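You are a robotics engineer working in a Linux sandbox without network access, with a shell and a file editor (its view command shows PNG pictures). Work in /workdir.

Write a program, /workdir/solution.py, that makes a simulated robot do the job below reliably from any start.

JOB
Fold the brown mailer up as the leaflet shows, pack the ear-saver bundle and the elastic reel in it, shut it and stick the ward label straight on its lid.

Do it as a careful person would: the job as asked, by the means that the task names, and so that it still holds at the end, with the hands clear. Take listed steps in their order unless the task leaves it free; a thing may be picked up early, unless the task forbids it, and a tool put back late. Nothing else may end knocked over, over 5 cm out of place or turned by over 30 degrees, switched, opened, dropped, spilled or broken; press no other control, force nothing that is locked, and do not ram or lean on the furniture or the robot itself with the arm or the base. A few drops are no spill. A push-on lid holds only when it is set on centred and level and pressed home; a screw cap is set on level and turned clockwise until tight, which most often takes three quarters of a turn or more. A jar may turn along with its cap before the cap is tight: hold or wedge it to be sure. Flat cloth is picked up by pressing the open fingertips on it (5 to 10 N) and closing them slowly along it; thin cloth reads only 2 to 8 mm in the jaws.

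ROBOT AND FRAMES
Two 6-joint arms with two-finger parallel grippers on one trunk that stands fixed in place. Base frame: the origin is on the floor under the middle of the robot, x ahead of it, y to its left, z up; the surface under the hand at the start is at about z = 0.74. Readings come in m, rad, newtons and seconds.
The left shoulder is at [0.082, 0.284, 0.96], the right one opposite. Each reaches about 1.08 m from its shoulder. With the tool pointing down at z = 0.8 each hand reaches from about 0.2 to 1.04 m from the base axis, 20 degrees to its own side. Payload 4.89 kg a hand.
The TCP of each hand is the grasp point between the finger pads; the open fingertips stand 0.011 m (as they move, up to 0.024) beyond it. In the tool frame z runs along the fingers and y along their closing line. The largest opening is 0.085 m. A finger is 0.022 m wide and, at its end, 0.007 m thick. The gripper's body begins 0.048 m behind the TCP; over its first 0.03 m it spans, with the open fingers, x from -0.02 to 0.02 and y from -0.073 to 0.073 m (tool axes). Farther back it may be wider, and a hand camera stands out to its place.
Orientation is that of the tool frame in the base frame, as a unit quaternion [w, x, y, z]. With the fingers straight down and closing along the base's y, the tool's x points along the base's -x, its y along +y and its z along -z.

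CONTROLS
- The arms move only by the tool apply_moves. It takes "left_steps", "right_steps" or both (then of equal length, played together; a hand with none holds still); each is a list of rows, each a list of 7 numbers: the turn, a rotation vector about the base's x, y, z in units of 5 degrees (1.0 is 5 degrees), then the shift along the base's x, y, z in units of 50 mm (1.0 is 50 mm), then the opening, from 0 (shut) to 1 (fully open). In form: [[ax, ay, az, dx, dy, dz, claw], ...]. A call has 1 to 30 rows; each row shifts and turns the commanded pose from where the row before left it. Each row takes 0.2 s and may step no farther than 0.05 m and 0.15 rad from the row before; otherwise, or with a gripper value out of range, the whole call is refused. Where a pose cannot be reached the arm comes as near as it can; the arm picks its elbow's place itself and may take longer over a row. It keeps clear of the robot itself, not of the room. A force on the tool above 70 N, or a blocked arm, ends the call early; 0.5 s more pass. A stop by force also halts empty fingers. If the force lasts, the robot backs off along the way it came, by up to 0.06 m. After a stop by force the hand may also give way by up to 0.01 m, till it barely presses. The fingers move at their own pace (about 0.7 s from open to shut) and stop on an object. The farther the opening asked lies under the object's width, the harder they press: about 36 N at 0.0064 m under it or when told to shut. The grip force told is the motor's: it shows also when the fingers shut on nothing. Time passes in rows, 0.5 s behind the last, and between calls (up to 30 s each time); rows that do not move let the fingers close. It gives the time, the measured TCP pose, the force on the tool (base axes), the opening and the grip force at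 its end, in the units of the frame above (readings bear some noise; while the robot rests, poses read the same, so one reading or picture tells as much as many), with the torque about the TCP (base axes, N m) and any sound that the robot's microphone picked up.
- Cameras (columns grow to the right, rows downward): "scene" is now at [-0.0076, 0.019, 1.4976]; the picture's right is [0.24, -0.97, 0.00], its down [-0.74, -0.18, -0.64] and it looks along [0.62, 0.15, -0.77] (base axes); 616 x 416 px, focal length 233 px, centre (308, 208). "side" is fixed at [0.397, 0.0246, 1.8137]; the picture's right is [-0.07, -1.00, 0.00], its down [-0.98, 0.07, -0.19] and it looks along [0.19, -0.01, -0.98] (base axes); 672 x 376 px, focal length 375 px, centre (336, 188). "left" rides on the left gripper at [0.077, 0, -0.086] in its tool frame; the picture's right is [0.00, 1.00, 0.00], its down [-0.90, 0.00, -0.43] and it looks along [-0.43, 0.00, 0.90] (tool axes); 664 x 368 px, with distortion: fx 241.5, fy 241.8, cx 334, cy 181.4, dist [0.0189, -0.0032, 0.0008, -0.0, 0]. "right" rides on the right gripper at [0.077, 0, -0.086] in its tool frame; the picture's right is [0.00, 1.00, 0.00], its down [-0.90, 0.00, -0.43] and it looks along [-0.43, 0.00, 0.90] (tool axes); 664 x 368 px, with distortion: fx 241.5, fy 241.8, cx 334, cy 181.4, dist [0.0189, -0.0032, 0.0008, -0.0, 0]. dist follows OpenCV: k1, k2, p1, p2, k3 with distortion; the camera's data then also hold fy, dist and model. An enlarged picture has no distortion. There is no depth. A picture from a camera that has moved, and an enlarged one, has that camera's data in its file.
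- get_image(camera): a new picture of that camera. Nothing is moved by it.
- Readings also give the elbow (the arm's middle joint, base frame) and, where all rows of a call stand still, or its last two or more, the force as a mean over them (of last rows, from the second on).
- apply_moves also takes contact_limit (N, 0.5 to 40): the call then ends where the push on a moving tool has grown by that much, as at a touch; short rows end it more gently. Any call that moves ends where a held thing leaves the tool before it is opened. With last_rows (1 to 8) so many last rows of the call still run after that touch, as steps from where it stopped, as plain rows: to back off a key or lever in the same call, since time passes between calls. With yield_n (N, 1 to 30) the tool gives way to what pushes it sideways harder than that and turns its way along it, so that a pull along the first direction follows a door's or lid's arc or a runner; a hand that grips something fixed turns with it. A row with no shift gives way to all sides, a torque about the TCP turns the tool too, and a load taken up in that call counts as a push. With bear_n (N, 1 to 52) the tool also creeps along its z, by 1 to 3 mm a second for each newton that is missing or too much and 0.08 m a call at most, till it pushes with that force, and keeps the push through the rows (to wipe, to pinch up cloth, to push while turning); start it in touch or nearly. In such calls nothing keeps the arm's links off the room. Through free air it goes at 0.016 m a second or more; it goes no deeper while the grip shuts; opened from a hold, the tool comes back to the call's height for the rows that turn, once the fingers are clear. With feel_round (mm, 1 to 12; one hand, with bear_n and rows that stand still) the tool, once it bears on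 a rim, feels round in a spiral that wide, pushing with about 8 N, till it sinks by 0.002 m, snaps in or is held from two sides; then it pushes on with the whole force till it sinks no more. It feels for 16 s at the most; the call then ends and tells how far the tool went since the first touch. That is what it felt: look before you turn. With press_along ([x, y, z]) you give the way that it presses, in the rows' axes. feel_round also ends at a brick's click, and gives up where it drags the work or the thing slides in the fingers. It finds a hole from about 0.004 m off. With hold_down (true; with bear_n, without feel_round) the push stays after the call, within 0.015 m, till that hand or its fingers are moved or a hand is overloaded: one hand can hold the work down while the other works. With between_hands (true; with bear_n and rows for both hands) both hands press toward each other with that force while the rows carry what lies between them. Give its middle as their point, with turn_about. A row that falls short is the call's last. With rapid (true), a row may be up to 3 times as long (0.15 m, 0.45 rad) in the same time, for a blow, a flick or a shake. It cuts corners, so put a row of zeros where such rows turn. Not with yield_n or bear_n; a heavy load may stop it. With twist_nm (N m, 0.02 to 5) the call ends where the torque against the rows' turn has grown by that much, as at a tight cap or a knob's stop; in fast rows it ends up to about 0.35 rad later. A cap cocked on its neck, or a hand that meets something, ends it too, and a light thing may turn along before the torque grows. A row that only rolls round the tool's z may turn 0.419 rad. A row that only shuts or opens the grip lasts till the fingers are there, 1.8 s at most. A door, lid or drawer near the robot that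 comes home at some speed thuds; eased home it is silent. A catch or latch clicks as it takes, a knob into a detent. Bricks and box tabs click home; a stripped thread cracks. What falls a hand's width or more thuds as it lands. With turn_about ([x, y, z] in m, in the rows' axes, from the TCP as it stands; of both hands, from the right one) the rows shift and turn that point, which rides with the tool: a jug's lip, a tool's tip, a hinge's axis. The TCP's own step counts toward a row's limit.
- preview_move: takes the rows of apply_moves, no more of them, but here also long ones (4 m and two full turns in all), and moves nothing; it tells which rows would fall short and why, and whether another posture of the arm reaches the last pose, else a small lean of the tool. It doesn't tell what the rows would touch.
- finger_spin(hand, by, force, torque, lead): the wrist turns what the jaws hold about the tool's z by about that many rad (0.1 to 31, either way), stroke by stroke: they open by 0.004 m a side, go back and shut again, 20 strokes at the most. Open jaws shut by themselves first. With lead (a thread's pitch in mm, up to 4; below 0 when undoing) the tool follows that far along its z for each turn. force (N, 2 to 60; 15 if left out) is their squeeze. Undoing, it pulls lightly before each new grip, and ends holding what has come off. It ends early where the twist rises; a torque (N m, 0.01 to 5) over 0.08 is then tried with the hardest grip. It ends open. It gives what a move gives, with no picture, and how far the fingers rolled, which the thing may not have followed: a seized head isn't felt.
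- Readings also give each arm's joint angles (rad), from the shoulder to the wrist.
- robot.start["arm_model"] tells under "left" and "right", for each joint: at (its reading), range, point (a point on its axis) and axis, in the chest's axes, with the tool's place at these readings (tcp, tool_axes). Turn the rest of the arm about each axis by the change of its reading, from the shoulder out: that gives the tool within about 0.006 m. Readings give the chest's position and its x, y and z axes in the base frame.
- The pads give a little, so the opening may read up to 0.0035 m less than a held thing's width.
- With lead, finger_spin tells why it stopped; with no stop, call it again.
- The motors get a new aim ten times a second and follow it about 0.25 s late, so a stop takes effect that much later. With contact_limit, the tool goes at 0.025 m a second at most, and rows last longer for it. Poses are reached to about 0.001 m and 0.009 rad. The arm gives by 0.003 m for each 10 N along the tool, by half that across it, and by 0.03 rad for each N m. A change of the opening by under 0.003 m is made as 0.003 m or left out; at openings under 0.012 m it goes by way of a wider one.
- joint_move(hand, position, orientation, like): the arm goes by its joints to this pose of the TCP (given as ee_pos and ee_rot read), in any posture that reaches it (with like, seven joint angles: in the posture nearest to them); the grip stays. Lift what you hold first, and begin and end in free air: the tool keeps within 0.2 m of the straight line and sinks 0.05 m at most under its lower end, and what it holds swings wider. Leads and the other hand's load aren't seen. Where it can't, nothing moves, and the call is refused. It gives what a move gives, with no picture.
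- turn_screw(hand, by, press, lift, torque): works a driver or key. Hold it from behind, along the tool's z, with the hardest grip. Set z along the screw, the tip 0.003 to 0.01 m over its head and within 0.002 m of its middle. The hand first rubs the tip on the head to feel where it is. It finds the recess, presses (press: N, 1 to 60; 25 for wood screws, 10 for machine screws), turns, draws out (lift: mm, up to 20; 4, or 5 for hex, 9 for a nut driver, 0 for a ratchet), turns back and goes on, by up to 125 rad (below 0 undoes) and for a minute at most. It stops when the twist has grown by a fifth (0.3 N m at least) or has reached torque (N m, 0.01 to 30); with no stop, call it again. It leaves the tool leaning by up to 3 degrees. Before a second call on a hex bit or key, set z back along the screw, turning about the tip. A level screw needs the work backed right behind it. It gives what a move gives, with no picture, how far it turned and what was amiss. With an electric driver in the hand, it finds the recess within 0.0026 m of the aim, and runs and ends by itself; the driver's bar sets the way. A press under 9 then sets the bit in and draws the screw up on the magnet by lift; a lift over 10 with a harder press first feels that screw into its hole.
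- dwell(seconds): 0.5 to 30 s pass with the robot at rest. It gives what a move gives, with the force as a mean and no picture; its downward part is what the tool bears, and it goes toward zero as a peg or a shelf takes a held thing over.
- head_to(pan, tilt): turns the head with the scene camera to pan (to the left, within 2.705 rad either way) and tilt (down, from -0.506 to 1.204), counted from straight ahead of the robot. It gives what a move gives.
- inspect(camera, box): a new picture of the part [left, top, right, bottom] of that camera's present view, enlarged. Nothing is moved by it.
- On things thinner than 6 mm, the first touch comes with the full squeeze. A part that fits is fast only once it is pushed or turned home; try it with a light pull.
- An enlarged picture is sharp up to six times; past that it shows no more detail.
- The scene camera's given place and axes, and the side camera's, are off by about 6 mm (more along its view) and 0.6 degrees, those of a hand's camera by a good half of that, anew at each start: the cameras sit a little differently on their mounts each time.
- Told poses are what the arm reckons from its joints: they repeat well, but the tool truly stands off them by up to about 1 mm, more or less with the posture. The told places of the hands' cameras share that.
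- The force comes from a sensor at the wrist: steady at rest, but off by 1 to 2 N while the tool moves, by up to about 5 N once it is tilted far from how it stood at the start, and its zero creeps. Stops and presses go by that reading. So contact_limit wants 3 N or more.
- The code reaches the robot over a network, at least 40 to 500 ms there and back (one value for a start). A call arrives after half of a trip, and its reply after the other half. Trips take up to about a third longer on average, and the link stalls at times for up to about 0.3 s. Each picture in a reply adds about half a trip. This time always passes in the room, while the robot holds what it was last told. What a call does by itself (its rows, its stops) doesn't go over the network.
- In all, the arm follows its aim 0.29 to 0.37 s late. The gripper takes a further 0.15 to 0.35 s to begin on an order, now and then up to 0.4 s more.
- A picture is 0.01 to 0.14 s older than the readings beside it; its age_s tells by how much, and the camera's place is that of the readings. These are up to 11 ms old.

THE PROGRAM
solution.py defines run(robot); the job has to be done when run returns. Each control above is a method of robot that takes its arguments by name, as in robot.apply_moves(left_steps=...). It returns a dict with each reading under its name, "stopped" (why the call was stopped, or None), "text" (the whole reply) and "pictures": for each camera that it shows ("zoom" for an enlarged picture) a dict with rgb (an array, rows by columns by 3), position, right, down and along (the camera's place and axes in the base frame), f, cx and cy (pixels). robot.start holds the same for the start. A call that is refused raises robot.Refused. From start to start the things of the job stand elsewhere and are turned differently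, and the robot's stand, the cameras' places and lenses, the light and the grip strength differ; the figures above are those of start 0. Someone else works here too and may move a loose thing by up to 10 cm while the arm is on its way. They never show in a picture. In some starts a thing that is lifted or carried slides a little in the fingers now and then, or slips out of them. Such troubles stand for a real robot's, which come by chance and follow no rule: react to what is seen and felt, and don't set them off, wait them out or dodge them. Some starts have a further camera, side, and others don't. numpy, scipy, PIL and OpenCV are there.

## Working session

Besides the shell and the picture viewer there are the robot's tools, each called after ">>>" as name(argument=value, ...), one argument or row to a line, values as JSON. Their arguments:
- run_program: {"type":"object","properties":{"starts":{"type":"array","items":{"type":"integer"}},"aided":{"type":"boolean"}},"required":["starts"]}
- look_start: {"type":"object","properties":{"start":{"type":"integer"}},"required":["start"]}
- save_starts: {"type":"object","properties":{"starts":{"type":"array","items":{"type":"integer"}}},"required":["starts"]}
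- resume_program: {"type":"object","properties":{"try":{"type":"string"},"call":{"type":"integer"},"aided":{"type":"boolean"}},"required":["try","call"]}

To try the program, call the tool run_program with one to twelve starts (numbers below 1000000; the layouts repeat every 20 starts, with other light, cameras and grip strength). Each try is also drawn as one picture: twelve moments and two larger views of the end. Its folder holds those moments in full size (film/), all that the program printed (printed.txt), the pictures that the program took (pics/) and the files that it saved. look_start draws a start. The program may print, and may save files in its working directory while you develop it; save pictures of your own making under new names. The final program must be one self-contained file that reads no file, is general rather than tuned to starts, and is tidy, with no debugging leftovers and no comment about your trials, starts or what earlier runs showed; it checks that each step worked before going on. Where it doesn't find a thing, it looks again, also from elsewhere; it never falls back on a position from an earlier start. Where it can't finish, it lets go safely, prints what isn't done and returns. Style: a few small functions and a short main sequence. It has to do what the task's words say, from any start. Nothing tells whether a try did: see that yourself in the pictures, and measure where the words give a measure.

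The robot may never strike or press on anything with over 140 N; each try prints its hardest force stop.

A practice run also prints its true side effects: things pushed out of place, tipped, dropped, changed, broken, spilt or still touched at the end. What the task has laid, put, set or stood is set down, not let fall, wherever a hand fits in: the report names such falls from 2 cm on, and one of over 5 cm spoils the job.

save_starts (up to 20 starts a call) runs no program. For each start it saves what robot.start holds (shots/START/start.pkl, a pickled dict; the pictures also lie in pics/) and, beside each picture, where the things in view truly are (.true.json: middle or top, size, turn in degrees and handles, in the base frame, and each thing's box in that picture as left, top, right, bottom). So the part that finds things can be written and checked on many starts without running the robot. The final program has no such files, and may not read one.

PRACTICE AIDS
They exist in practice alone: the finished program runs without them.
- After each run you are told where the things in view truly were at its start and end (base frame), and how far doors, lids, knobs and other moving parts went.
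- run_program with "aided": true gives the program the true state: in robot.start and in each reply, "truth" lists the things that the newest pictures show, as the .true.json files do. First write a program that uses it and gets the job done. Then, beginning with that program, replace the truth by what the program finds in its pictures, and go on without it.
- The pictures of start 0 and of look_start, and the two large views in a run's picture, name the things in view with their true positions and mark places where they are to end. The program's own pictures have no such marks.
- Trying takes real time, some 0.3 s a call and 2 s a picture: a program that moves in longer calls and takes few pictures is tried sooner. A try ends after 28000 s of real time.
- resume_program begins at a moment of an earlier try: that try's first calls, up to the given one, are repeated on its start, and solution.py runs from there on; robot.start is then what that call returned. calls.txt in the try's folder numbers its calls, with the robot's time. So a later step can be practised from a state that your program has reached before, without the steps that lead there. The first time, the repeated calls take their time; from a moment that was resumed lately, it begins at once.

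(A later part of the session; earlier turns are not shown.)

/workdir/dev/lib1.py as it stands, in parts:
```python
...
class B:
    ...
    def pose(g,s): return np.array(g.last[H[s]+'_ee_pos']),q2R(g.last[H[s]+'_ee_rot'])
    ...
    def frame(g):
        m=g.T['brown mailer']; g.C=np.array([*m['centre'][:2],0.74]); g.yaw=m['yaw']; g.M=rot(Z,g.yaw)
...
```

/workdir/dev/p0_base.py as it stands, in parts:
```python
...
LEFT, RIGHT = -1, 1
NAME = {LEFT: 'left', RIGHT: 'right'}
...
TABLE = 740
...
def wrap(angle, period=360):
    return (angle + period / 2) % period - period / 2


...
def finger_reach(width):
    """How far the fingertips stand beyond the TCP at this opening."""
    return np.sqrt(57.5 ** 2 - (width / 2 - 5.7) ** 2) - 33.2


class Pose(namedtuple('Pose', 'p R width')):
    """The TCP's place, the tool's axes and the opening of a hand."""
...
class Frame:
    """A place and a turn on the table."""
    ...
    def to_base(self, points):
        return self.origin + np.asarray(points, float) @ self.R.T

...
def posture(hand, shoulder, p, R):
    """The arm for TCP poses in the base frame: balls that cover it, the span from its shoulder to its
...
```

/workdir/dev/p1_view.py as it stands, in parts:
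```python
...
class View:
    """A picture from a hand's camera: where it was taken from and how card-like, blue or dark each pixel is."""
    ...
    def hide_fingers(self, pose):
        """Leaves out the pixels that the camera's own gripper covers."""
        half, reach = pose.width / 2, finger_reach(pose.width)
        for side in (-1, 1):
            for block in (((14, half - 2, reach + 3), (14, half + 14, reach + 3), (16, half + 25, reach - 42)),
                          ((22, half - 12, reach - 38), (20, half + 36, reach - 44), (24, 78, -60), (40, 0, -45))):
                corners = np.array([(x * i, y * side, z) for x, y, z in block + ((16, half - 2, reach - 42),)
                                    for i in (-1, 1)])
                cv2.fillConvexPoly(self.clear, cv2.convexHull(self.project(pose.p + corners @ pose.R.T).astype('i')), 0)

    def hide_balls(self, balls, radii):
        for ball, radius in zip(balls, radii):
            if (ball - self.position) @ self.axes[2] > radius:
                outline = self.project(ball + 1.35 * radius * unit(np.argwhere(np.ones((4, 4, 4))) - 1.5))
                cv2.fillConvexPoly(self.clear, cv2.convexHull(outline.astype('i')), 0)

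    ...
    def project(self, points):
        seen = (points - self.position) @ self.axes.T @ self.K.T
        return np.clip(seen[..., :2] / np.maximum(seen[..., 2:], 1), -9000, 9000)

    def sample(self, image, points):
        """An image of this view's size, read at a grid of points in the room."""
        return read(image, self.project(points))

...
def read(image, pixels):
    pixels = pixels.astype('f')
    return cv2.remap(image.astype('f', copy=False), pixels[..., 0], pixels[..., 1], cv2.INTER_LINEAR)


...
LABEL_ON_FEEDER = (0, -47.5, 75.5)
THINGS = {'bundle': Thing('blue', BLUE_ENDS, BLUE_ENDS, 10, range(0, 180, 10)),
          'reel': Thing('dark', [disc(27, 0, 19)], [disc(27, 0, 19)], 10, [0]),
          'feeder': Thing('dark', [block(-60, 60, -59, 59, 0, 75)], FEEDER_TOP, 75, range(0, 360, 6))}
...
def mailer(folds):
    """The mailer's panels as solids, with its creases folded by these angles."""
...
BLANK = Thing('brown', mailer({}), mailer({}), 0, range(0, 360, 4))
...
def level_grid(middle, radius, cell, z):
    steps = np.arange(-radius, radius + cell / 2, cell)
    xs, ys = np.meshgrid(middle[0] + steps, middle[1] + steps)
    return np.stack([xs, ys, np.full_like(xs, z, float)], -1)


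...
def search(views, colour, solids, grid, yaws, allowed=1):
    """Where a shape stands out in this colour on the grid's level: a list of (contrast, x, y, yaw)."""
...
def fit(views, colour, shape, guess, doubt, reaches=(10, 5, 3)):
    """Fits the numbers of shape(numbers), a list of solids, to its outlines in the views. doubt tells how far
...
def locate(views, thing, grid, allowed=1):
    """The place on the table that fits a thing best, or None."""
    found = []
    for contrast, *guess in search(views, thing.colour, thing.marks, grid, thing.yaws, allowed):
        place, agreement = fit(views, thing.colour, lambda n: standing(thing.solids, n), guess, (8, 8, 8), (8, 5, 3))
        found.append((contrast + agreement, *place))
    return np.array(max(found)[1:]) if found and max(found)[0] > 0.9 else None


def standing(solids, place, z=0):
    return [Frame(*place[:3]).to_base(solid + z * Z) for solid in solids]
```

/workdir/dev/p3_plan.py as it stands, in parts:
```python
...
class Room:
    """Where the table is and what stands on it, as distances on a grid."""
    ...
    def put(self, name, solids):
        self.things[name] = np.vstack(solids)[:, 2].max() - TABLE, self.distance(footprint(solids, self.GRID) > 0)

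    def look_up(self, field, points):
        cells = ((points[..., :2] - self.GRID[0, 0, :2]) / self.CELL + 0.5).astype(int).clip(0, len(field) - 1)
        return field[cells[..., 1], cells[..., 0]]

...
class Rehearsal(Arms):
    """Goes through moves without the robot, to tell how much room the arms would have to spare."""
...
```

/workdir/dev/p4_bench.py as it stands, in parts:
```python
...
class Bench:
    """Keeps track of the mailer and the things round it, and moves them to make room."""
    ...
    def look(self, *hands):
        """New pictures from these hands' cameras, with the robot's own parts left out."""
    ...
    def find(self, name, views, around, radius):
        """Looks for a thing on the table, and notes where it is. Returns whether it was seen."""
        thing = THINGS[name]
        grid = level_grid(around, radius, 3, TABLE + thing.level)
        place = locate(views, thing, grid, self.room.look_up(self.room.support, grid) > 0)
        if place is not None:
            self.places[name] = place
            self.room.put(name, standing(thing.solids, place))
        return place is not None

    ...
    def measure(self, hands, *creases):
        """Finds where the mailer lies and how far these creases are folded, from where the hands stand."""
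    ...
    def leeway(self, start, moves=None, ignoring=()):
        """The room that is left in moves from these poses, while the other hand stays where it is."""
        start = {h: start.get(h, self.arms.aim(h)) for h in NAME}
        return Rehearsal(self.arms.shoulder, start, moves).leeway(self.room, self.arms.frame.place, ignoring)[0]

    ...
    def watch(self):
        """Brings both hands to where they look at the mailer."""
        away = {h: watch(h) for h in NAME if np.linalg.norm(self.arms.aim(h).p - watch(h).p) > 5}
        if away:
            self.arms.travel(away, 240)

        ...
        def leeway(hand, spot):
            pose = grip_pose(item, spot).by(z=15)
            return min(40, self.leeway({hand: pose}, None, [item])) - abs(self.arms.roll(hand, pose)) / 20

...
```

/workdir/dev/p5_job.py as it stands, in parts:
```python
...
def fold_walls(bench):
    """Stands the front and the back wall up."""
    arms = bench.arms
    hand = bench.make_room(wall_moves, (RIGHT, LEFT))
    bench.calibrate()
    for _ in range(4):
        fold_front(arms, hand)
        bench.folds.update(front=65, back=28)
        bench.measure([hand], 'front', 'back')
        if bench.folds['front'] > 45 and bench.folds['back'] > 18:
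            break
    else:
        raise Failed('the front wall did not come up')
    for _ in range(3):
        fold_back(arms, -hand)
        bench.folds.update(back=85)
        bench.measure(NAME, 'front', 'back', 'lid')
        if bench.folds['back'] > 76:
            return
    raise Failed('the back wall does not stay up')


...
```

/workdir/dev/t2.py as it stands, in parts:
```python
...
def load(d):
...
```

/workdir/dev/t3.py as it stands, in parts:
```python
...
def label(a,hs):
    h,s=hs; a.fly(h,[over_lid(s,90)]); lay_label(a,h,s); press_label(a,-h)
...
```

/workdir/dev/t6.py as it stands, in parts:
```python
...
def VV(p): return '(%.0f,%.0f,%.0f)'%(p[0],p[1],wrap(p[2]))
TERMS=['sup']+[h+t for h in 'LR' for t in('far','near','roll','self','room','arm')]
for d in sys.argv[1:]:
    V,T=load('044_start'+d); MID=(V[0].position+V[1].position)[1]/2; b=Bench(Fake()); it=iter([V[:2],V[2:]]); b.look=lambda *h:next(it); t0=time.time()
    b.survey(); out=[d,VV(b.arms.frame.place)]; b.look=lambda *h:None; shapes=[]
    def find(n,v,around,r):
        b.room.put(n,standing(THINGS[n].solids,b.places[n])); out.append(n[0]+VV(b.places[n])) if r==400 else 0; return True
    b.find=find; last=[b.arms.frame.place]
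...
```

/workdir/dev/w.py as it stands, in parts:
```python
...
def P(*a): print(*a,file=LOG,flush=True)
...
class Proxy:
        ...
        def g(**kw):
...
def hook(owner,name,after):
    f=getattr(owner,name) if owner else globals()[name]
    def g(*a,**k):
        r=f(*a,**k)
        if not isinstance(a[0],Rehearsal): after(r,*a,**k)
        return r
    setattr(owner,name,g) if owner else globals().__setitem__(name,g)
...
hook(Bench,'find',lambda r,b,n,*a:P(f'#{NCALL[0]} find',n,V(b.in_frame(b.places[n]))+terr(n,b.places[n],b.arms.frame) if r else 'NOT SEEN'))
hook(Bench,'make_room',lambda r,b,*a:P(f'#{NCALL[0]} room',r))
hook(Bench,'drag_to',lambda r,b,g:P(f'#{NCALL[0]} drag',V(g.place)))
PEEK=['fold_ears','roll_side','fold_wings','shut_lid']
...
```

```bash
cd /workdir/dev; sed -i 's/guess, (8, 8, 8), (8, 5, 3))/guess, (12, 12, 25), (10, 8, 6, 4, 3))/' p1_view.py; cat > t7.py <<'E'
exec(open('/workdir/dev/t2.py').read())
for d in sys.argv[1:]:
    V,T=load('044_start'+d); MID=(V[0].position+V[1].position)[1]/2
    place=T['brown mailer']; room=Room(V,standing(BLANK.solids,place)); print(d,end=' ')
    for k,n in(('bundle','ear-saver bundle'),('reel','elastic reel'),('feeder','ward label')):
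        th=THINGS.get(k,BLANK); print('|',k[:2],end=' ')
        for j in range(3):
            grid=level_grid(place+j,700,3,TABLE+th.level); al=room.look_up(room.support,grid)>0; R=[]
            for c,*p in search(V,th.colour,th.marks,grid,th.yaws,al):
                p2,q=fit(V, th.colour, lambda n: standing(th.solids, n), p, (12,12,25), (10,8,6,4, 3)); R.append((c+q,np.linalg.norm((p2-T[n])[:2])<15 and (k!='feeder' or abs(wrap(p2[2]-T[n][2]))<8)))
            print('%.2f/%.2f'%(max([r for r,ok in R if ok]+[0]),max([r for r,ok in R if not ok]+[0])),end=' ')
    print()
E
export OMP_NUM_THREADS=1; python t7.py 40 41 42 43 46 > /tmp/o1 & python t7.py 47 50 51 53 56 >/tmp/o2; wait; cat /tmp/o1 /tmp/o2
```

```text
40 | bu 1.00/0.79 1.00/0.69 0.98/0.68 | re 1.52/0.77 1.50/0.76 1.51/0.74 | fe 1.35/1.02 1.35/1.03 1.35/1.04 
41 | bu 1.23/0.64 1.23/0.63 1.23/0.64 | re 1.46/0.00 1.47/0.00 1.46/0.00 | fe 1.13/1.05 1.11/1.05 1.13/1.05 
42 | bu 1.05/0.00 1.05/0.00 1.04/0.00 | re 1.09/0.87 1.11/0.87 1.09/0.86 | fe 0.97/0.92 0.98/0.92 0.97/0.92 
43 | bu 1.11/0.77 1.11/0.77 1.10/0.76 | re 1.42/0.72 1.44/0.71 1.43/0.72 | fe 0.94/0.59 0.94/0.61 0.94/0.61 
46 | bu 1.30/0.70 1.28/0.71 1.28/0.70 | re 1.67/0.81 1.69/0.81 1.68/0.83 | fe 1.33/1.24 1.33/1.23 1.33/1.23 
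47 | bu 1.02/0.56 1.05/0.56 1.05/0.55 | re 1.50/0.00 1.50/0.00 1.52/0.00 | fe 0.99/1.02 0.99/1.02 0.99/1.02 
50 | bu 1.12/0.83 1.12/0.79 1.12/0.81 | re 1.72/0.83 1.72/0.80 1.70/0.82 | fe 1.06/0.81 1.06/0.81 1.06/0.81 
51 | bu 1.19/0.66 1.16/0.66 1.18/0.65 | re 1.55/0.76 1.55/0.79 1.54/0.74 | fe 1.03/0.88 1.05/0.87 1.04/0.89 
53 | bu 1.01/0.66 1.02/0.65 1.04/0.63 | re 1.68/0.89 1.69/0.89 1.69/0.88 | fe 1.37/1.05 1.36/1.04 1.36/1.01 
56 | bu 1.24/0.66 1.24/0.64 1.24/0.63 | re 1.56/0.00 1.56/0.00 1.55/0.00 | fe 1.14/1.03 1.14/1.02 1.14/1.03 
```

```bash
cd /workdir/dev; python - <<'E'
s=open('/workdir/dev/p1_view.py').read()
s=s.replace('''def standing(solids, place, z=0):''','''def facing_label(views, place):
    """The feeder's place, turned by quarters till its front is the side with the white label."""
    def darkness(turned):
        patch = Frame(*turned).to_base(level_grid((0, -34), 20, 2, LABEL_ON_FEEDER[2]))
        return sum(view.sample(view.dark * view.clear, patch).sum() for view in views)

    return min((place + (0, 0, angle) for angle in (0, 90, 180, -90)), key=darkness)


def standing(solids, place, z=0):''')
open('/workdir/dev/p1_view.py','w').write(s)
s=open('/workdir/dev/p4_bench.py').read()
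s=s.replace("""            self.places[name] = place
            self.room.put(name, standing(thing.solids, place))
        return place""","""            self.places[name] = facing_label(views, place) if name == 'feeder' else place
            self.room.put(name, standing(thing.solids, place))
        return place""")
open('/workdir/dev/p4_bench.py','w').write(s)
s=open('/workdir/dev/w.py').read()
s=s.replace("hook(Bench,'make_room',lambda r,b,*a:P(f'#{NCALL[0]} room',r))","""TERMS=['sup']+[h+t for h in 'LR' for t in('far','near','roll','self','room','arm')]
def _room(o,b,mv,*a):
    r=Rehearsal(b.arms.shoulder,{h:watch(h) for h in NAME},lambda a:mv(a,o)); r.leeway(b.room,b.arms.frame.place)
    P(f'#{NCALL[0]} room',V(b.arms.frame.place),o,','.join(t+'%.0f'%s.min() for t,s in zip(TERMS,r.spare) if s.size and s.min()<15))
hook(Bench,'make_room',_room)
hook(Bench,'carry',lambda r,b,h,i,s:P(f'#{NCALL[0]} carried',i,V(s)))""")
s=s.replace("hook(Bench,'drag_to',lambda r,b,g:P(f'#{NCALL[0]} drag',V(g.place)))","hook(Bench,'drag_to',lambda r,b,g:P(f'#{NCALL[0]}  drag',V(g.place)))")
open('/workdir/dev/w.py','w').write(s)
E
./mkd "STOP=2"
```

```text
(no output)
```

>>> run_program(
  starts=[54,50,46],
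  aided=true,
)

```text
start 54: the program ran to its end; ended at 246 s after 89 calls; force stops 0; side effects: none; picture: runs/045_start54/film.png
truly, at the start (base frame, m): brown mailer middle [0.561, -0.001, 0.741], turned -65.0 degrees; ear-saver bundle middle [0.587, 0.301, 0.749], turned 50.0 degrees; brown mailer inside top [0.564, 0.001, 0.743], turned -65.0 degrees; elastic reel middle [0.515, 0.365, 0.749], turned -49.0 degrees; ward label middle [0.782, -0.295, 0.815], turned -75.0 degrees; brown mailer right inner wall middle [0.646, -0.186, 0.741], turned to 0.0 degrees (shut 90.0, open 0.0); brown mailer right wall top middle [0.632, -0.155, 0.741], turned to 0.0 degrees (shut 90.0, open 0.0); brown mailer right front ear middle [0.534, -0.15, 0.741], turned to -0.0 degrees (shut 90.0, open 0.0); brown mailer right outer wall middle [0.617, -0.123, 0.741], turned to -0.0 degrees (shut 90.0, open 0.0); brown mailer left lid wing middle [0.671, 0.177, 0.741], turned to 0.0 degrees (shut 90.0, open 0.0); brown mailer left back ear middle [0.587, 0.149, 0.741], turned to 0.0 degrees (shut 90.0, open 0.0); brown mailer left inner wall middle [0.475, 0.185, 0.741], turned to 0.0 degrees (shut 90.0, open 0.0); brown mailer left wall top middle [0.49, 0.154, 0.741], turned to 0.0 degrees (shut 90.0, open 0.0); brown mailer left outer wall middle [0.504, 0.122, 0.741], turned to -0.0 degrees (shut 90.0, open 0.0); brown mailer right back ear middle [0.692, -0.078, 0.741], turned to 0.0 degrees (shut 90.0, open 0.0); label feeder middle [0.828, -0.283, 0.777], turned -75.0 degrees
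truly, at the end (base frame, m): brown mailer middle [0.51, 0.049, 0.741], turned -74.0 degrees; ear-saver bundle middle [0.587, 0.301, 0.749], turned 50.0 degrees; brown mailer inside top [0.514, 0.05, 0.743], turned -74.0 degrees; elastic reel middle [0.515, 0.365, 0.749], turned -49.0 degrees; ward label middle [0.782, -0.295, 0.815], turned -75.0 degrees; brown mailer right lid wing middle [0.584, -0.049, 0.859], turned to 0.5 degrees (shut 90.0, open 0.0); brown mailer left lid wing middle [0.519, 0.172, 0.859], turned to 0.1 degrees (shut 90.0, open 0.0); brown mailer tuck flap middle [0.543, 0.059, 0.941], turned to 0.0 degrees (shut 90.0, open 0.0); brown mailer right front ear middle [0.476, -0.091, 0.768], turned to -1.1 degrees (shut 90.0, open 0.0); brown mailer left front ear middle [0.406, 0.149, 0.768], turned to -1.1 degrees (shut 90.0, open 0.0); brown mailer lid middle [0.552, 0.061, 0.859], turned to 0.2 degrees (shut 90.0, open 0.0); brown mailer right inner wall middle [0.567, -0.147, 0.742], turned to -0.0 degrees (shut 90.0, open 0.0); brown mailer left inner wall middle [0.453, 0.245, 0.741], turned to 0.8 degrees (shut 90.0, open 0.0); brown mailer right wall top middle [0.557, -0.114, 0.742], turned to 0.4 degrees (shut 90.0, open 0.0); brown mailer left wall top middle [0.462, 0.212, 0.742], turned to -0.9 degrees (shut 90.0, open 0.0); brown mailer right back ear middle [0.608, -0.047, 0.773], turned to -35.7 degrees (shut 90.0, open 0.0)
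truly, parts that move: brown mailer right inner wall turns from 90 (shut) to 0 (open) degrees: 0 at the start, 0 to 0 on the way, -0 at the end; brown mailer right wall top turns from 90 (shut) to 0 (open) degrees: 0 at the start, 0 to 0.6 on the way, 0.4 at the end; brown mailer right front ear turns from 90 (shut) to 0 (open) degrees: -0 at the start, -1.3 to 0.4 on the way, -1.1 at the end; brown mailer right outer wall turns from 90 (shut) to 0 (open) degrees: -0 at the start, -0.1 to 0.9 on the way, 0 at the end; brown mailer left lid wing turns from 90 (shut) to 0 (open) degrees: 0 at the start, 0 to 0.1 on the way, 0.1 at the end; brown mailer left back ear turns from 90 (shut) to 0 (open) degrees: 0 at the start, -64.7 to 0.8 on the way, -36.3 at the end; brown mailer left inner wall turns from 90 (shut) to 0 (open) degrees: 0 at the start, 0 to 1.1 on the way, 0.8 at the end; brown mailer left wall top turns from 90 (shut) to 0 (open) degrees: 0 at the start, -1 to 0.5 on the way, -0.9 at the end

start 50: the program ran to its end; ended at 238 s after 89 calls; force stops 0; side effects: none; picture: runs/045_start50/film.png
truly, at the start (base frame, m): brown mailer middle [0.573, -0.02, 0.741], turned -17.0 degrees; ear-saver bundle middle [0.369, 0.138, 0.749], turned 25.0 degrees; brown mailer inside top [0.574, -0.017, 0.743], turned -17.0 degrees; elastic reel middle [0.434, 0.276, 0.749], turned 69.0 degrees; ward label middle [0.901, -0.295, 0.815], turned -30.0 degrees; brown mailer tuck flap middle [0.649, 0.226, 0.741], turned to -0.0 degrees (shut 90.0, open 0.0); brown mailer left lid wing middle [0.514, 0.181, 0.741], turned to 0.0 degrees (shut 90.0, open 0.0); small stock carton middle [0.7, 0.474, 0.785], turned -45.0 degrees; brown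 mailer lid middle [0.624, 0.146, 0.741], turned to -0.0 degrees (shut 90.0, open 0.0); brown mailer right front ear middle [0.667, -0.14, 0.741], turned to -0.0 degrees (shut 90.0, open 0.0); brown mailer front wall middle [0.547, -0.104, 0.741], turned to 0.0 degrees (shut 90.0, open 0.0); brown mailer left back ear middle [0.479, 0.099, 0.741], turned to 0.0 degrees (shut 90.0, open 0.0); brown mailer back wall middle [0.599, 0.064, 0.741], turned to -0.0 degrees (shut 90.0, open 0.0); brown mailer right outer wall middle [0.702, -0.06, 0.741], turned to -0.0 degrees (shut 90.0, open 0.0); brown mailer right wall top middle [0.735, -0.07, 0.741], turned to 0.0 degrees (shut 90.0, open 0.0); brown mailer right lid wing middle [0.735, 0.113, 0.741], turned to 0.0 degrees (shut 90.0, open 0.0)
truly, at the end (base frame, m): brown mailer middle [0.589, -0.075, 0.741], turned -22.0 degrees; ear-saver bundle middle [0.369, 0.138, 0.749], turned 25.0 degrees; brown mailer inside top [0.59, -0.071, 0.743], turned -22.0 degrees; elastic reel middle [0.434, 0.276, 0.749], turned 69.0 degrees; ward label middle [0.901, -0.295, 0.815], turned -30.0 degrees; brown mailer left lid wing middle [0.498, 0.008, 0.859], turned to 0.6 degrees (shut 90.0, open 0.0); brown mailer right lid wing middle [0.712, -0.078, 0.859], turned to 0.1 degrees (shut 90.0, open 0.0); brown mailer tuck flap middle [0.601, -0.044, 0.941], turned to 0.1 degrees (shut 90.0, open 0.0); brown mailer left front ear middle [0.446, -0.094, 0.767], turned to -0.2 degrees (shut 90.0, open 0.0); brown mailer right front ear middle [0.677, -0.188, 0.767], turned to -0.1 degrees (shut 90.0, open 0.0); brown mailer lid middle [0.605, -0.035, 0.859], turned to 0.7 degrees (shut 90.0, open 0.0); brown mailer left inner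 wall middle [0.4, 0.002, 0.742], turned to -0.1 degrees (shut 90.0, open 0.0); brown mailer left wall top middle [0.431, -0.011, 0.742], turned to -0.1 degrees (shut 90.0, open 0.0); brown mailer right inner wall middle [0.778, -0.151, 0.742], turned to 0.7 degrees (shut 90.0, open 0.0); brown mailer right wall top middle [0.746, -0.139, 0.742], turned to -0.7 degrees (shut 90.0, open 0.0); brown mailer left back ear middle [0.503, 0.034, 0.773], turned to -36.1 degrees (shut 90.0, open 0.0)
truly, parts that move: brown mailer tuck flap turns from 90 (shut) to 0 (open) degrees: -0 at the start, -0 to 0.1 on the way, 0.1 at the end; brown mailer left lid wing turns from 90 (shut) to 0 (open) degrees: 0 at the start, -0.1 to 0.7 on the way, 0.6 at the end; brown mailer lid turns from 90 (shut) to 0 (open) degrees: -0 at the start, -0.5 to 3.5 on the way, 0.7 at the end; brown mailer right front ear turns from 90 (shut) to 0 (open) degrees: -0 at the start, -0.1 to -0 on the way, -0.1 at the end; brown mailer front wall turns from 90 (shut) to 0 (open) degrees: 0 at the start, 0 to 134.1 on the way, 59.4 at the end; brown mailer left back ear turns from 90 (shut) to 0 (open) degrees: 0 at the start, -64.4 to 0.3 on the way, -36.1 at the end; brown mailer back wall turns from 90 (shut) to 0 (open) degrees: -0 at the start, -0 to 158.1 on the way, 96.5 at the end; brown mailer right outer wall turns from 90 (shut) to 0 (open) degrees: -0 at the start, -0 to 2.3 on the way, 0.1 at the end

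start 46: the program ran to its end; ended at 272 s after 110 calls; force stops 0; side effects: none; picture: runs/045_start46/film.png
truly, at the start (base frame, m): brown mailer middle [0.487, -0.344, 0.741], turned -83.0 degrees; ear-saver bundle middle [0.702, -0.015, 0.749], turned -1.0 degrees; brown mailer inside top [0.491, -0.343, 0.743], turned -83.0 degrees; elastic reel middle [0.577, -0.093, 0.749], turned 73.0 degrees; ward label middle [0.565, -0.657, 0.815], turned -111.0 degrees; brown mailer left inner wall middle [0.463, -0.141, 0.741], turned to 0.0 degrees (shut 90.0, open 0.0); brown mailer left wall top middle [0.467, -0.175, 0.741], turned to 0.0 degrees (shut 90.0, open 0.0); brown mailer right front ear middle [0.416, -0.478, 0.741], turned to -0.0 degrees (shut 90.0, open 0.0); brown mailer left outer wall middle [0.471, -0.21, 0.741], turned to -0.0 degrees (shut 90.0, open 0.0); brown mailer right wall top middle [0.508, -0.512, 0.741], turned to 0.0 degrees (shut 90.0, open 0.0); brown mailer left back ear middle [0.558, -0.209, 0.741], turned to 0.0 degrees (shut 90.0, open 0.0); brown mailer right outer wall middle [0.504, -0.478, 0.741], turned to -0.0 degrees (shut 90.0, open 0.0); brown mailer right inner wall middle [0.512, -0.546, 0.741], turned to 0.0 degrees (shut 90.0, open 0.0); brown mailer left front ear middle [0.386, -0.23, 0.741], turned to -0.0 degrees (shut 90.0, open 0.0); brown mailer front wall middle [0.4, -0.354, 0.741], turned to 0.0 degrees (shut 90.0, open 0.0); brown mailer left lid wing middle [0.647, -0.208, 0.741], turned to 0.0 degrees (shut 90.0, open 0.0)
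truly, at the end (base frame, m): brown mailer middle [0.473, -0.24, 0.741], turned -83.0 degrees; ear-saver bundle middle [0.702, -0.015, 0.749], turned -1.0 degrees; brown mailer inside top [0.477, -0.24, 0.743], turned -83.0 degrees; elastic reel middle [0.593, -0.132, 0.749], turned 175.0 degrees; ward label middle [0.565, -0.657, 0.815], turned -111.0 degrees; brown mailer tuck flap middle [0.539, -0.232, 0.942], turned to -0.0 degrees (shut 90.0, open 0.0); brown mailer left lid wing middle [0.521, -0.118, 0.86], turned to 1.0 degrees (shut 90.0, open 0.0); brown mailer lid middle [0.535, -0.233, 0.859], turned to 0.4 degrees (shut 90.0, open 0.0); brown mailer right lid wing middle [0.549, -0.347, 0.86], turned to 0.6 degrees (shut 90.0, open 0.0); brown mailer left front ear middle [0.414, -0.136, 0.778], turned to 64.9 degrees (shut 90.0, open 0.0); brown mailer front wall middle [0.406, -0.248, 0.771], turned to 68.9 degrees (shut 90.0, open 0.0); brown mailer left back ear middle [0.518, -0.109, 0.771], turned to -5.3 degrees (shut 90.0, open 0.0); brown mailer right front ear middle [0.421, -0.372, 0.769], turned to -1.4 degrees (shut 90.0, open 0.0); brown mailer back wall middle [0.531, -0.233, 0.773], turned to 87.1 degrees (shut 90.0, open 0.0); brown mailer left inner wall middle [0.449, -0.042, 0.759], turned to -0.4 degrees (shut 90.0, open 0.0); brown mailer left outer wall middle [0.457, -0.106, 0.742], turned to 0.3 degrees (shut 90.0, open 0.0)
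truly, parts that move: brown mailer left inner wall turns from 90 (shut) to 0 (open) degrees: 0 at the start, -0.4 to 12.4 on the way, -0.4 at the end; brown mailer left wall top turns from 90 (shut) to 0 (open) degrees: 0 at the start, -0.9 to 27.3 on the way, 27.2 at the end; brown mailer right front ear turns from 90 (shut) to 0 (open) degrees: -0 at the start, -1.5 to 0.3 on the way, -1.4 at the end; brown mailer left outer wall turns from 90 (shut) to 0 (open) degrees: -0 at the start, -1.1 to 4.1 on the way, 0.3 at the end; brown mailer right wall top turns from 90 (shut) to 0 (open) degrees: 0 at the start, 0 to 0.8 on the way, 0.8 at the end; brown mailer left back ear turns from 90 (shut) to 0 (open) degrees: 0 at the start, -64.1 to 1.8 on the way, -5.3 at the end; brown mailer right outer wall turns from 90 (shut) to 0 (open) degrees: -0 at the start, -0.1 to 2.5 on the way, 0.3 at the end; brown mailer right inner wall turns from 90 (shut) to 0 (open) degrees: 0 at the start, 0 to 0 on the way, 0 at the end
```

```bash
cd /workdir; dev/lg
```

```text
## 045_start46
#6 find bundle [700 -15 -1]err[-2.5 0.4 -0.0]
#6 find reel [576 -95 0]err[-0.9 -1.6 -0.0]
#6 find feeder [604 -674 249]err[-5.2 -0.4 -0.1]
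== 0 call 7 t=13 wall=34
#10 meas [485 -341 277] q0.73 err[-3.6 -1.4 -0.1]  
#14  drag [466 -271 262]
#16 meas [462 -265 263] q0.73 err[-2.3 -1.8 -0.4]  
#17 room [462 -265 263] -1 Larm15
#26 cal err[0.2 -0.5 -0.4]
#50 meas [464 -268 263] q0.90 err[-1.1 -0.3 -0.3] [69 20] bw=20 fw=69
#62 meas [460 -268 262] q0.86 err[0.3 -1.5 -0.0] [63 119 -6] rbe=-35
== 1 call 63 t=159 wall=421
#74 meas [467 -239 275] q0.71 err[0.4 -1.3 0.0]  
#75 room [467 -239 275] -1 
#77 meas [466 -239 275] q0.86 err[0.4 -1.6 0.1] [69 119] 
#82 meas [468 -240 275] q0.87 err[-0.9 -0.5 -0.1] [120] rbe=-35
 #90 fold_ears bw=102 lbe=2 lfe=80 err[10.1 9.6 -10.1]
 #107 roll_side lbe=-5 lfe=65 lwt=27 err[-0.7 1.5 -0.1] tilt1
#107 FAIL Failed('the left side wall did not click home') @ fold_sides 
 #108 end lbe=-5 lfe=65 lwt=27 err[-0.7 1.5 -0.1] tilt1
## 045_start50
#6 find bundle [365 138 24]err[-3.5 -0.4 -0.7]
#6 find reel [429 277 -4]err[-5.4 0.7 0.0]
#6 find feeder [920 -247 325]err[-5.2 6.5 -4.7]
== 0 call 7 t=14 wall=36
#10 meas [568 -17 343] q0.50 err[-5.7 1.8 -0.2]  
#14  drag [582 -57 335]
#16 meas [585 -61 335] q0.57 err[-6.2 1.4 -0.3]  
#17 room [585 -61 335] 1 
#26 cal err[0.0 -0.3 -0.1]
#50 meas [593 -66 336] q0.83 err[1.0 -0.1 -0.5] [68 20] bw=19 fw=67
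#62 meas [590 -72 337] q0.76 err[-0.1 -0.3 0.3] [64 73 0] lbe=-34
#74 meas [589 -73 338] q0.78 err[-0.5 -0.4 -0.4] [60 75 0] 
#86 meas [589 -75 338] q0.76 err[-0.4 0.1 -0.1] [60 74 0] 
#86 FAIL Failed('the back wall does not stay up') @ fold_walls 
 #87 end  err[-0.4 0.1 -0.1]
## 045_start54
#6 find bundle [587 302 50]err[-0.2 1.0 0.3]
#6 find reel [515 364 -23]err[0.5 -1.1 -0.0]
#6 find feeder [836 -277 285]err[8.4 6.0 -0.5]
== 0 call 7 t=13 wall=32
#10 meas [561 0 295] q0.79 err[-1.2 0.5 -0.0]  
#14  drag [522 48 287]
#16 meas [513 52 287] q0.79 err[-1.0 0.4 -0.1]  
#17 room [513 52 287] -1 sup13
#26 cal err[-0.6 0.7 -0.2]
#50 meas [514 51 287] q0.91 err[-1.3 1.6 0.1] [67 20] bw=20 fw=68
#62 meas [512 50 287] q0.71 err[-0.5 0.9 -0.4] [62 75 0] 
#74 meas [511 50 286] q0.71 err[-0.7 0.1 0.3] [61 75 0] 
#86 meas [510 49 286] q0.69 err[-0.5 -0.0 0.1] [60 74 0] 
#86 FAIL Failed('the back wall does not stay up') @ fold_walls 
 #87 end  err[-0.5 -0.0 0.1]
```

```bash
cd /workdir/dev; cat > ov.py <<'E'
"""overlay: python ov.py run_start:look[:k=v,...] ...  (draws model with the truth or given folds)"""
for f in('p0_base','p1_view','p2_moves','p3_plan'): exec(open(f'/workdir/dev/{f}.py').read())
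import pickle,sys,glob
from PIL import Image
SH={h:np.array([60,-420*h,960.]) for h in NAME}
def load(run,n):
    D=pickle.load(open(glob.glob(f'/workdir/runs/{run}*/look{int(n):03d}.pkl')[0],'rb')); V=[]
    for h,p in D['pics']:
        v=View(p,h,D['mount'][h]); v.hide_fingers(Pose(*D['poses'][h])); V.append(v)
        for k in NAME:
            a=posture(k,SH[k],*D['poses'][k][:2]); v.hide_balls(a.balls[10*(k==h):],a.radii[10*(k==h):])
    return D,V
def paint(v,solids,S=1):
    im=(np.clip(v.rgb*(0.6+0.4*v.clear[...,None]),0,1.15)*220).astype('u1'); im=cv2.resize(im,None,fx=S,fy=S,interpolation=cv2.INTER_CUBIC)
    for s in solids: cv2.polylines(im,[(((v.project(s[len(s)//2:])+.5)*S-.5)*8).round().astype('i')],True,(0,255,0),1,shift=3)
    return im
def show(ims,c=2):
    ims=ims+[ims[0]*0]*(-len(ims)%c); Image.fromarray(np.vstack([np.hstack(ims[i:i+c]) for i in range(0,len(ims),c)])).save('/tmp/a.png')
if __name__=='__main__':
    ims=[]
    for a in sys.argv[1:]:
        run,n,*r=a.split(':'); D,V=load(run,n); folds={**D['folds'],**(eval(r[0]) if r else {})}
        ims+=[paint(v,standing(mailer(folds),D['frame'])) for v in V]
    show(ims)
E
python ov.py "045_start46:62:{'back':97,'front':63}" "045_start54:86:{'back':96.5,'front':60}"
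```

```text
  File "/workdir/dev/ov.py", line 22, in <module>
    run,n,*r=a.split(':'); D,V=load(run,n); folds={**D['folds'],**(eval(r[0]) if r else {})}
                                                                   ~~~~^^^^^^
  File "<string>", line 1
    {'back'
    ^
SyntaxError: '{' was never closed
```

View /tmp/a.png

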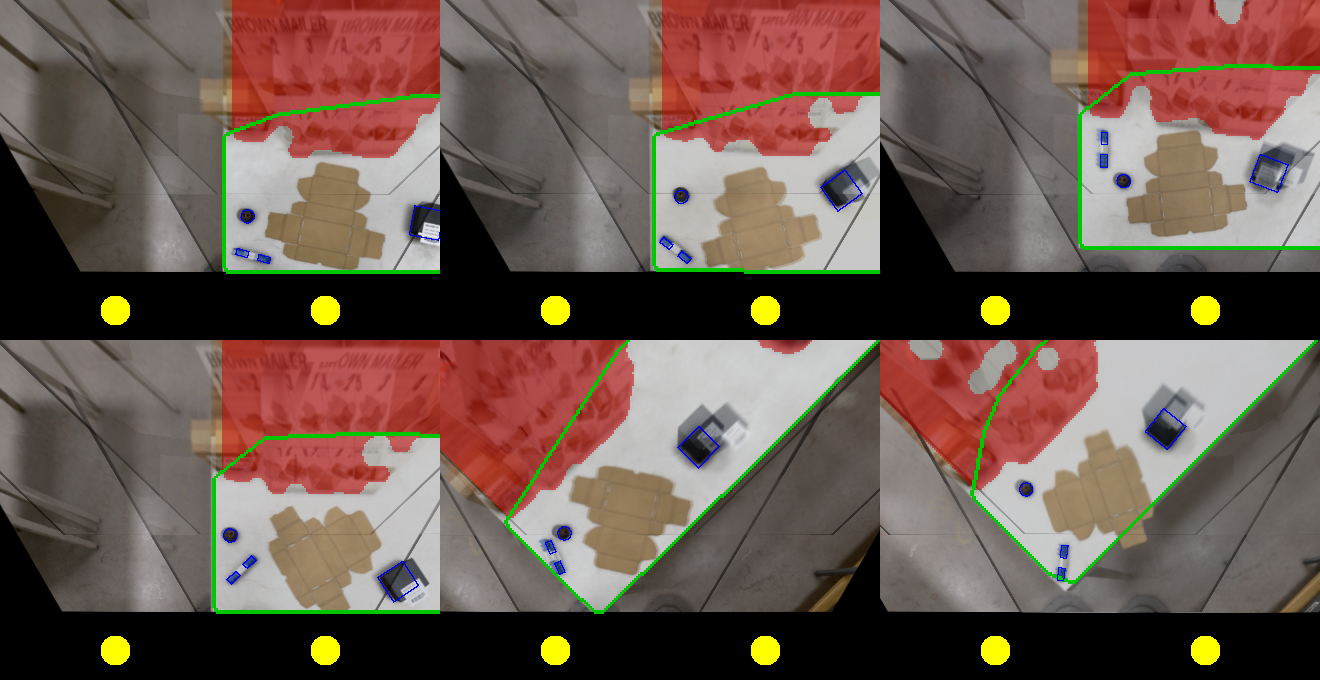

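```bash
cd /workdir/dev; sed -i "s/a.split(':')/a.split(':',2)/" ov.py; python ov.py "045_start46:62:{'back':97,'front':63}" "045_start54:86:{'back':96.5,'front':60}"
```

```text
(no output)
```

View /tmp/a.png

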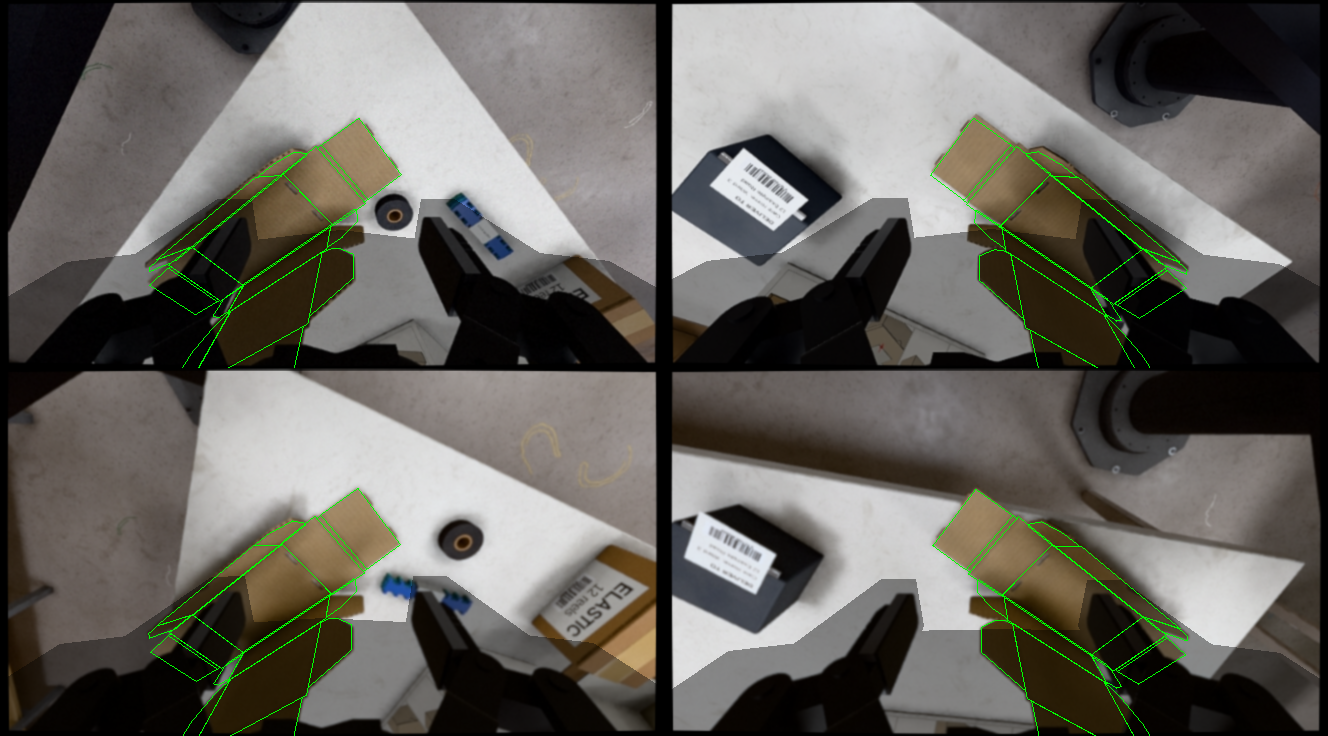

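```bash
cd /workdir/dev; python - <<'E'
s=open('/workdir/dev/p1_view.py').read()
a=s.index("        half, reach = pose.width / 2"); b=s.index("    def hide_balls")
s=s[:a]+"""        half, reach = pose.width / 2, finger_reach(pose.width)
        finger = (13, half - 2, reach + 2), (13, half + 11, reach + 2), (15, half + 23, reach - 42), (15, half - 2, reach - 42)
        links = finger[2], finger[3], (21, half + 34, reach - 46), (21, 76, -62), (21, 8, -58)
        for part in (finger, links, ((21, 0, -47), (21, 40, -47), (24, 40, -70), (24, 0, -70))):
            for side in NAME:
                corners = np.array([(x * i, y * side, z) for x, y, z in part for i in (-1, 1)])
                cv2.fillConvexPoly(self.clear, cv2.convexHull(self.project(pose.p + corners @ pose.R.T).astype('i')), 0)

"""+s[b:]
open('/workdir/dev/p1_view.py','w').write(s)
s=open('/workdir/dev/p5_job.py').read()
s=s.replace("        bench.folds.update(back=85)\n","        bench.folds.update({'back': 90, ('back ear', LEFT): -35, ('back ear', RIGHT): -35})\n")
open('/workdir/dev/p5_job.py','w').write(s)
E
cat > t8.py <<'E'
exec(open('/workdir/dev/ov.py').read().split("if __name__")[0])
exec(open('/workdir/dev/p4_bench.py').read())
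class A: pass
def meas(run,n,folds,*cr):
    D,V=load(run,n); b=Bench(A()); b.arms.frame=Frame(*(D['frame']+(3,-3,1))); b.folds={**D['folds'],**folds}; b.look=lambda *h:V
    q=b.measure(NAME,*cr); print(run,n,'q%.2f'%q,np.round(b.arms.frame.place-D['frame'],1),[round(b.folds[c]) for c in cr]); return [paint(v,standing(mailer(b.folds),b.arms.frame.place)) for v in V]
if __name__=='__main__':
  F={'back':90,'front':65,'lid':0,('back ear',1):-35,('back ear',-1):-35}
  for r,n in(('045_start46',62),('045_start50',62),('045_start50',86),('045_start54',62),('045_start54',86)): im=meas(r,n,F,'front','back','lid')
  show(im[:1]+meas('045_start46',82,{**F,'front':90},'back'))
E
python t8.py
```

```text
045_start46 62 q0.88 [-3.2 -0.1 -0.7] [63, 97, -1]
045_start50 62 q0.88 [-2.9 -6.8  1.8] [64, 96, -1]
045_start50 86 q0.86 [-0.6 -1.6  0.3] [60, 96, 1]
045_start54 62 q0.80 [-2.4 -1.1 -0.5] [62, 97, -1]
045_start54 86 q0.78 [-1.  -0.3 -0.2] [60, 97, -1]
045_start46 82 q0.86 [ 1.9 -2.  -0.2] [89]
```

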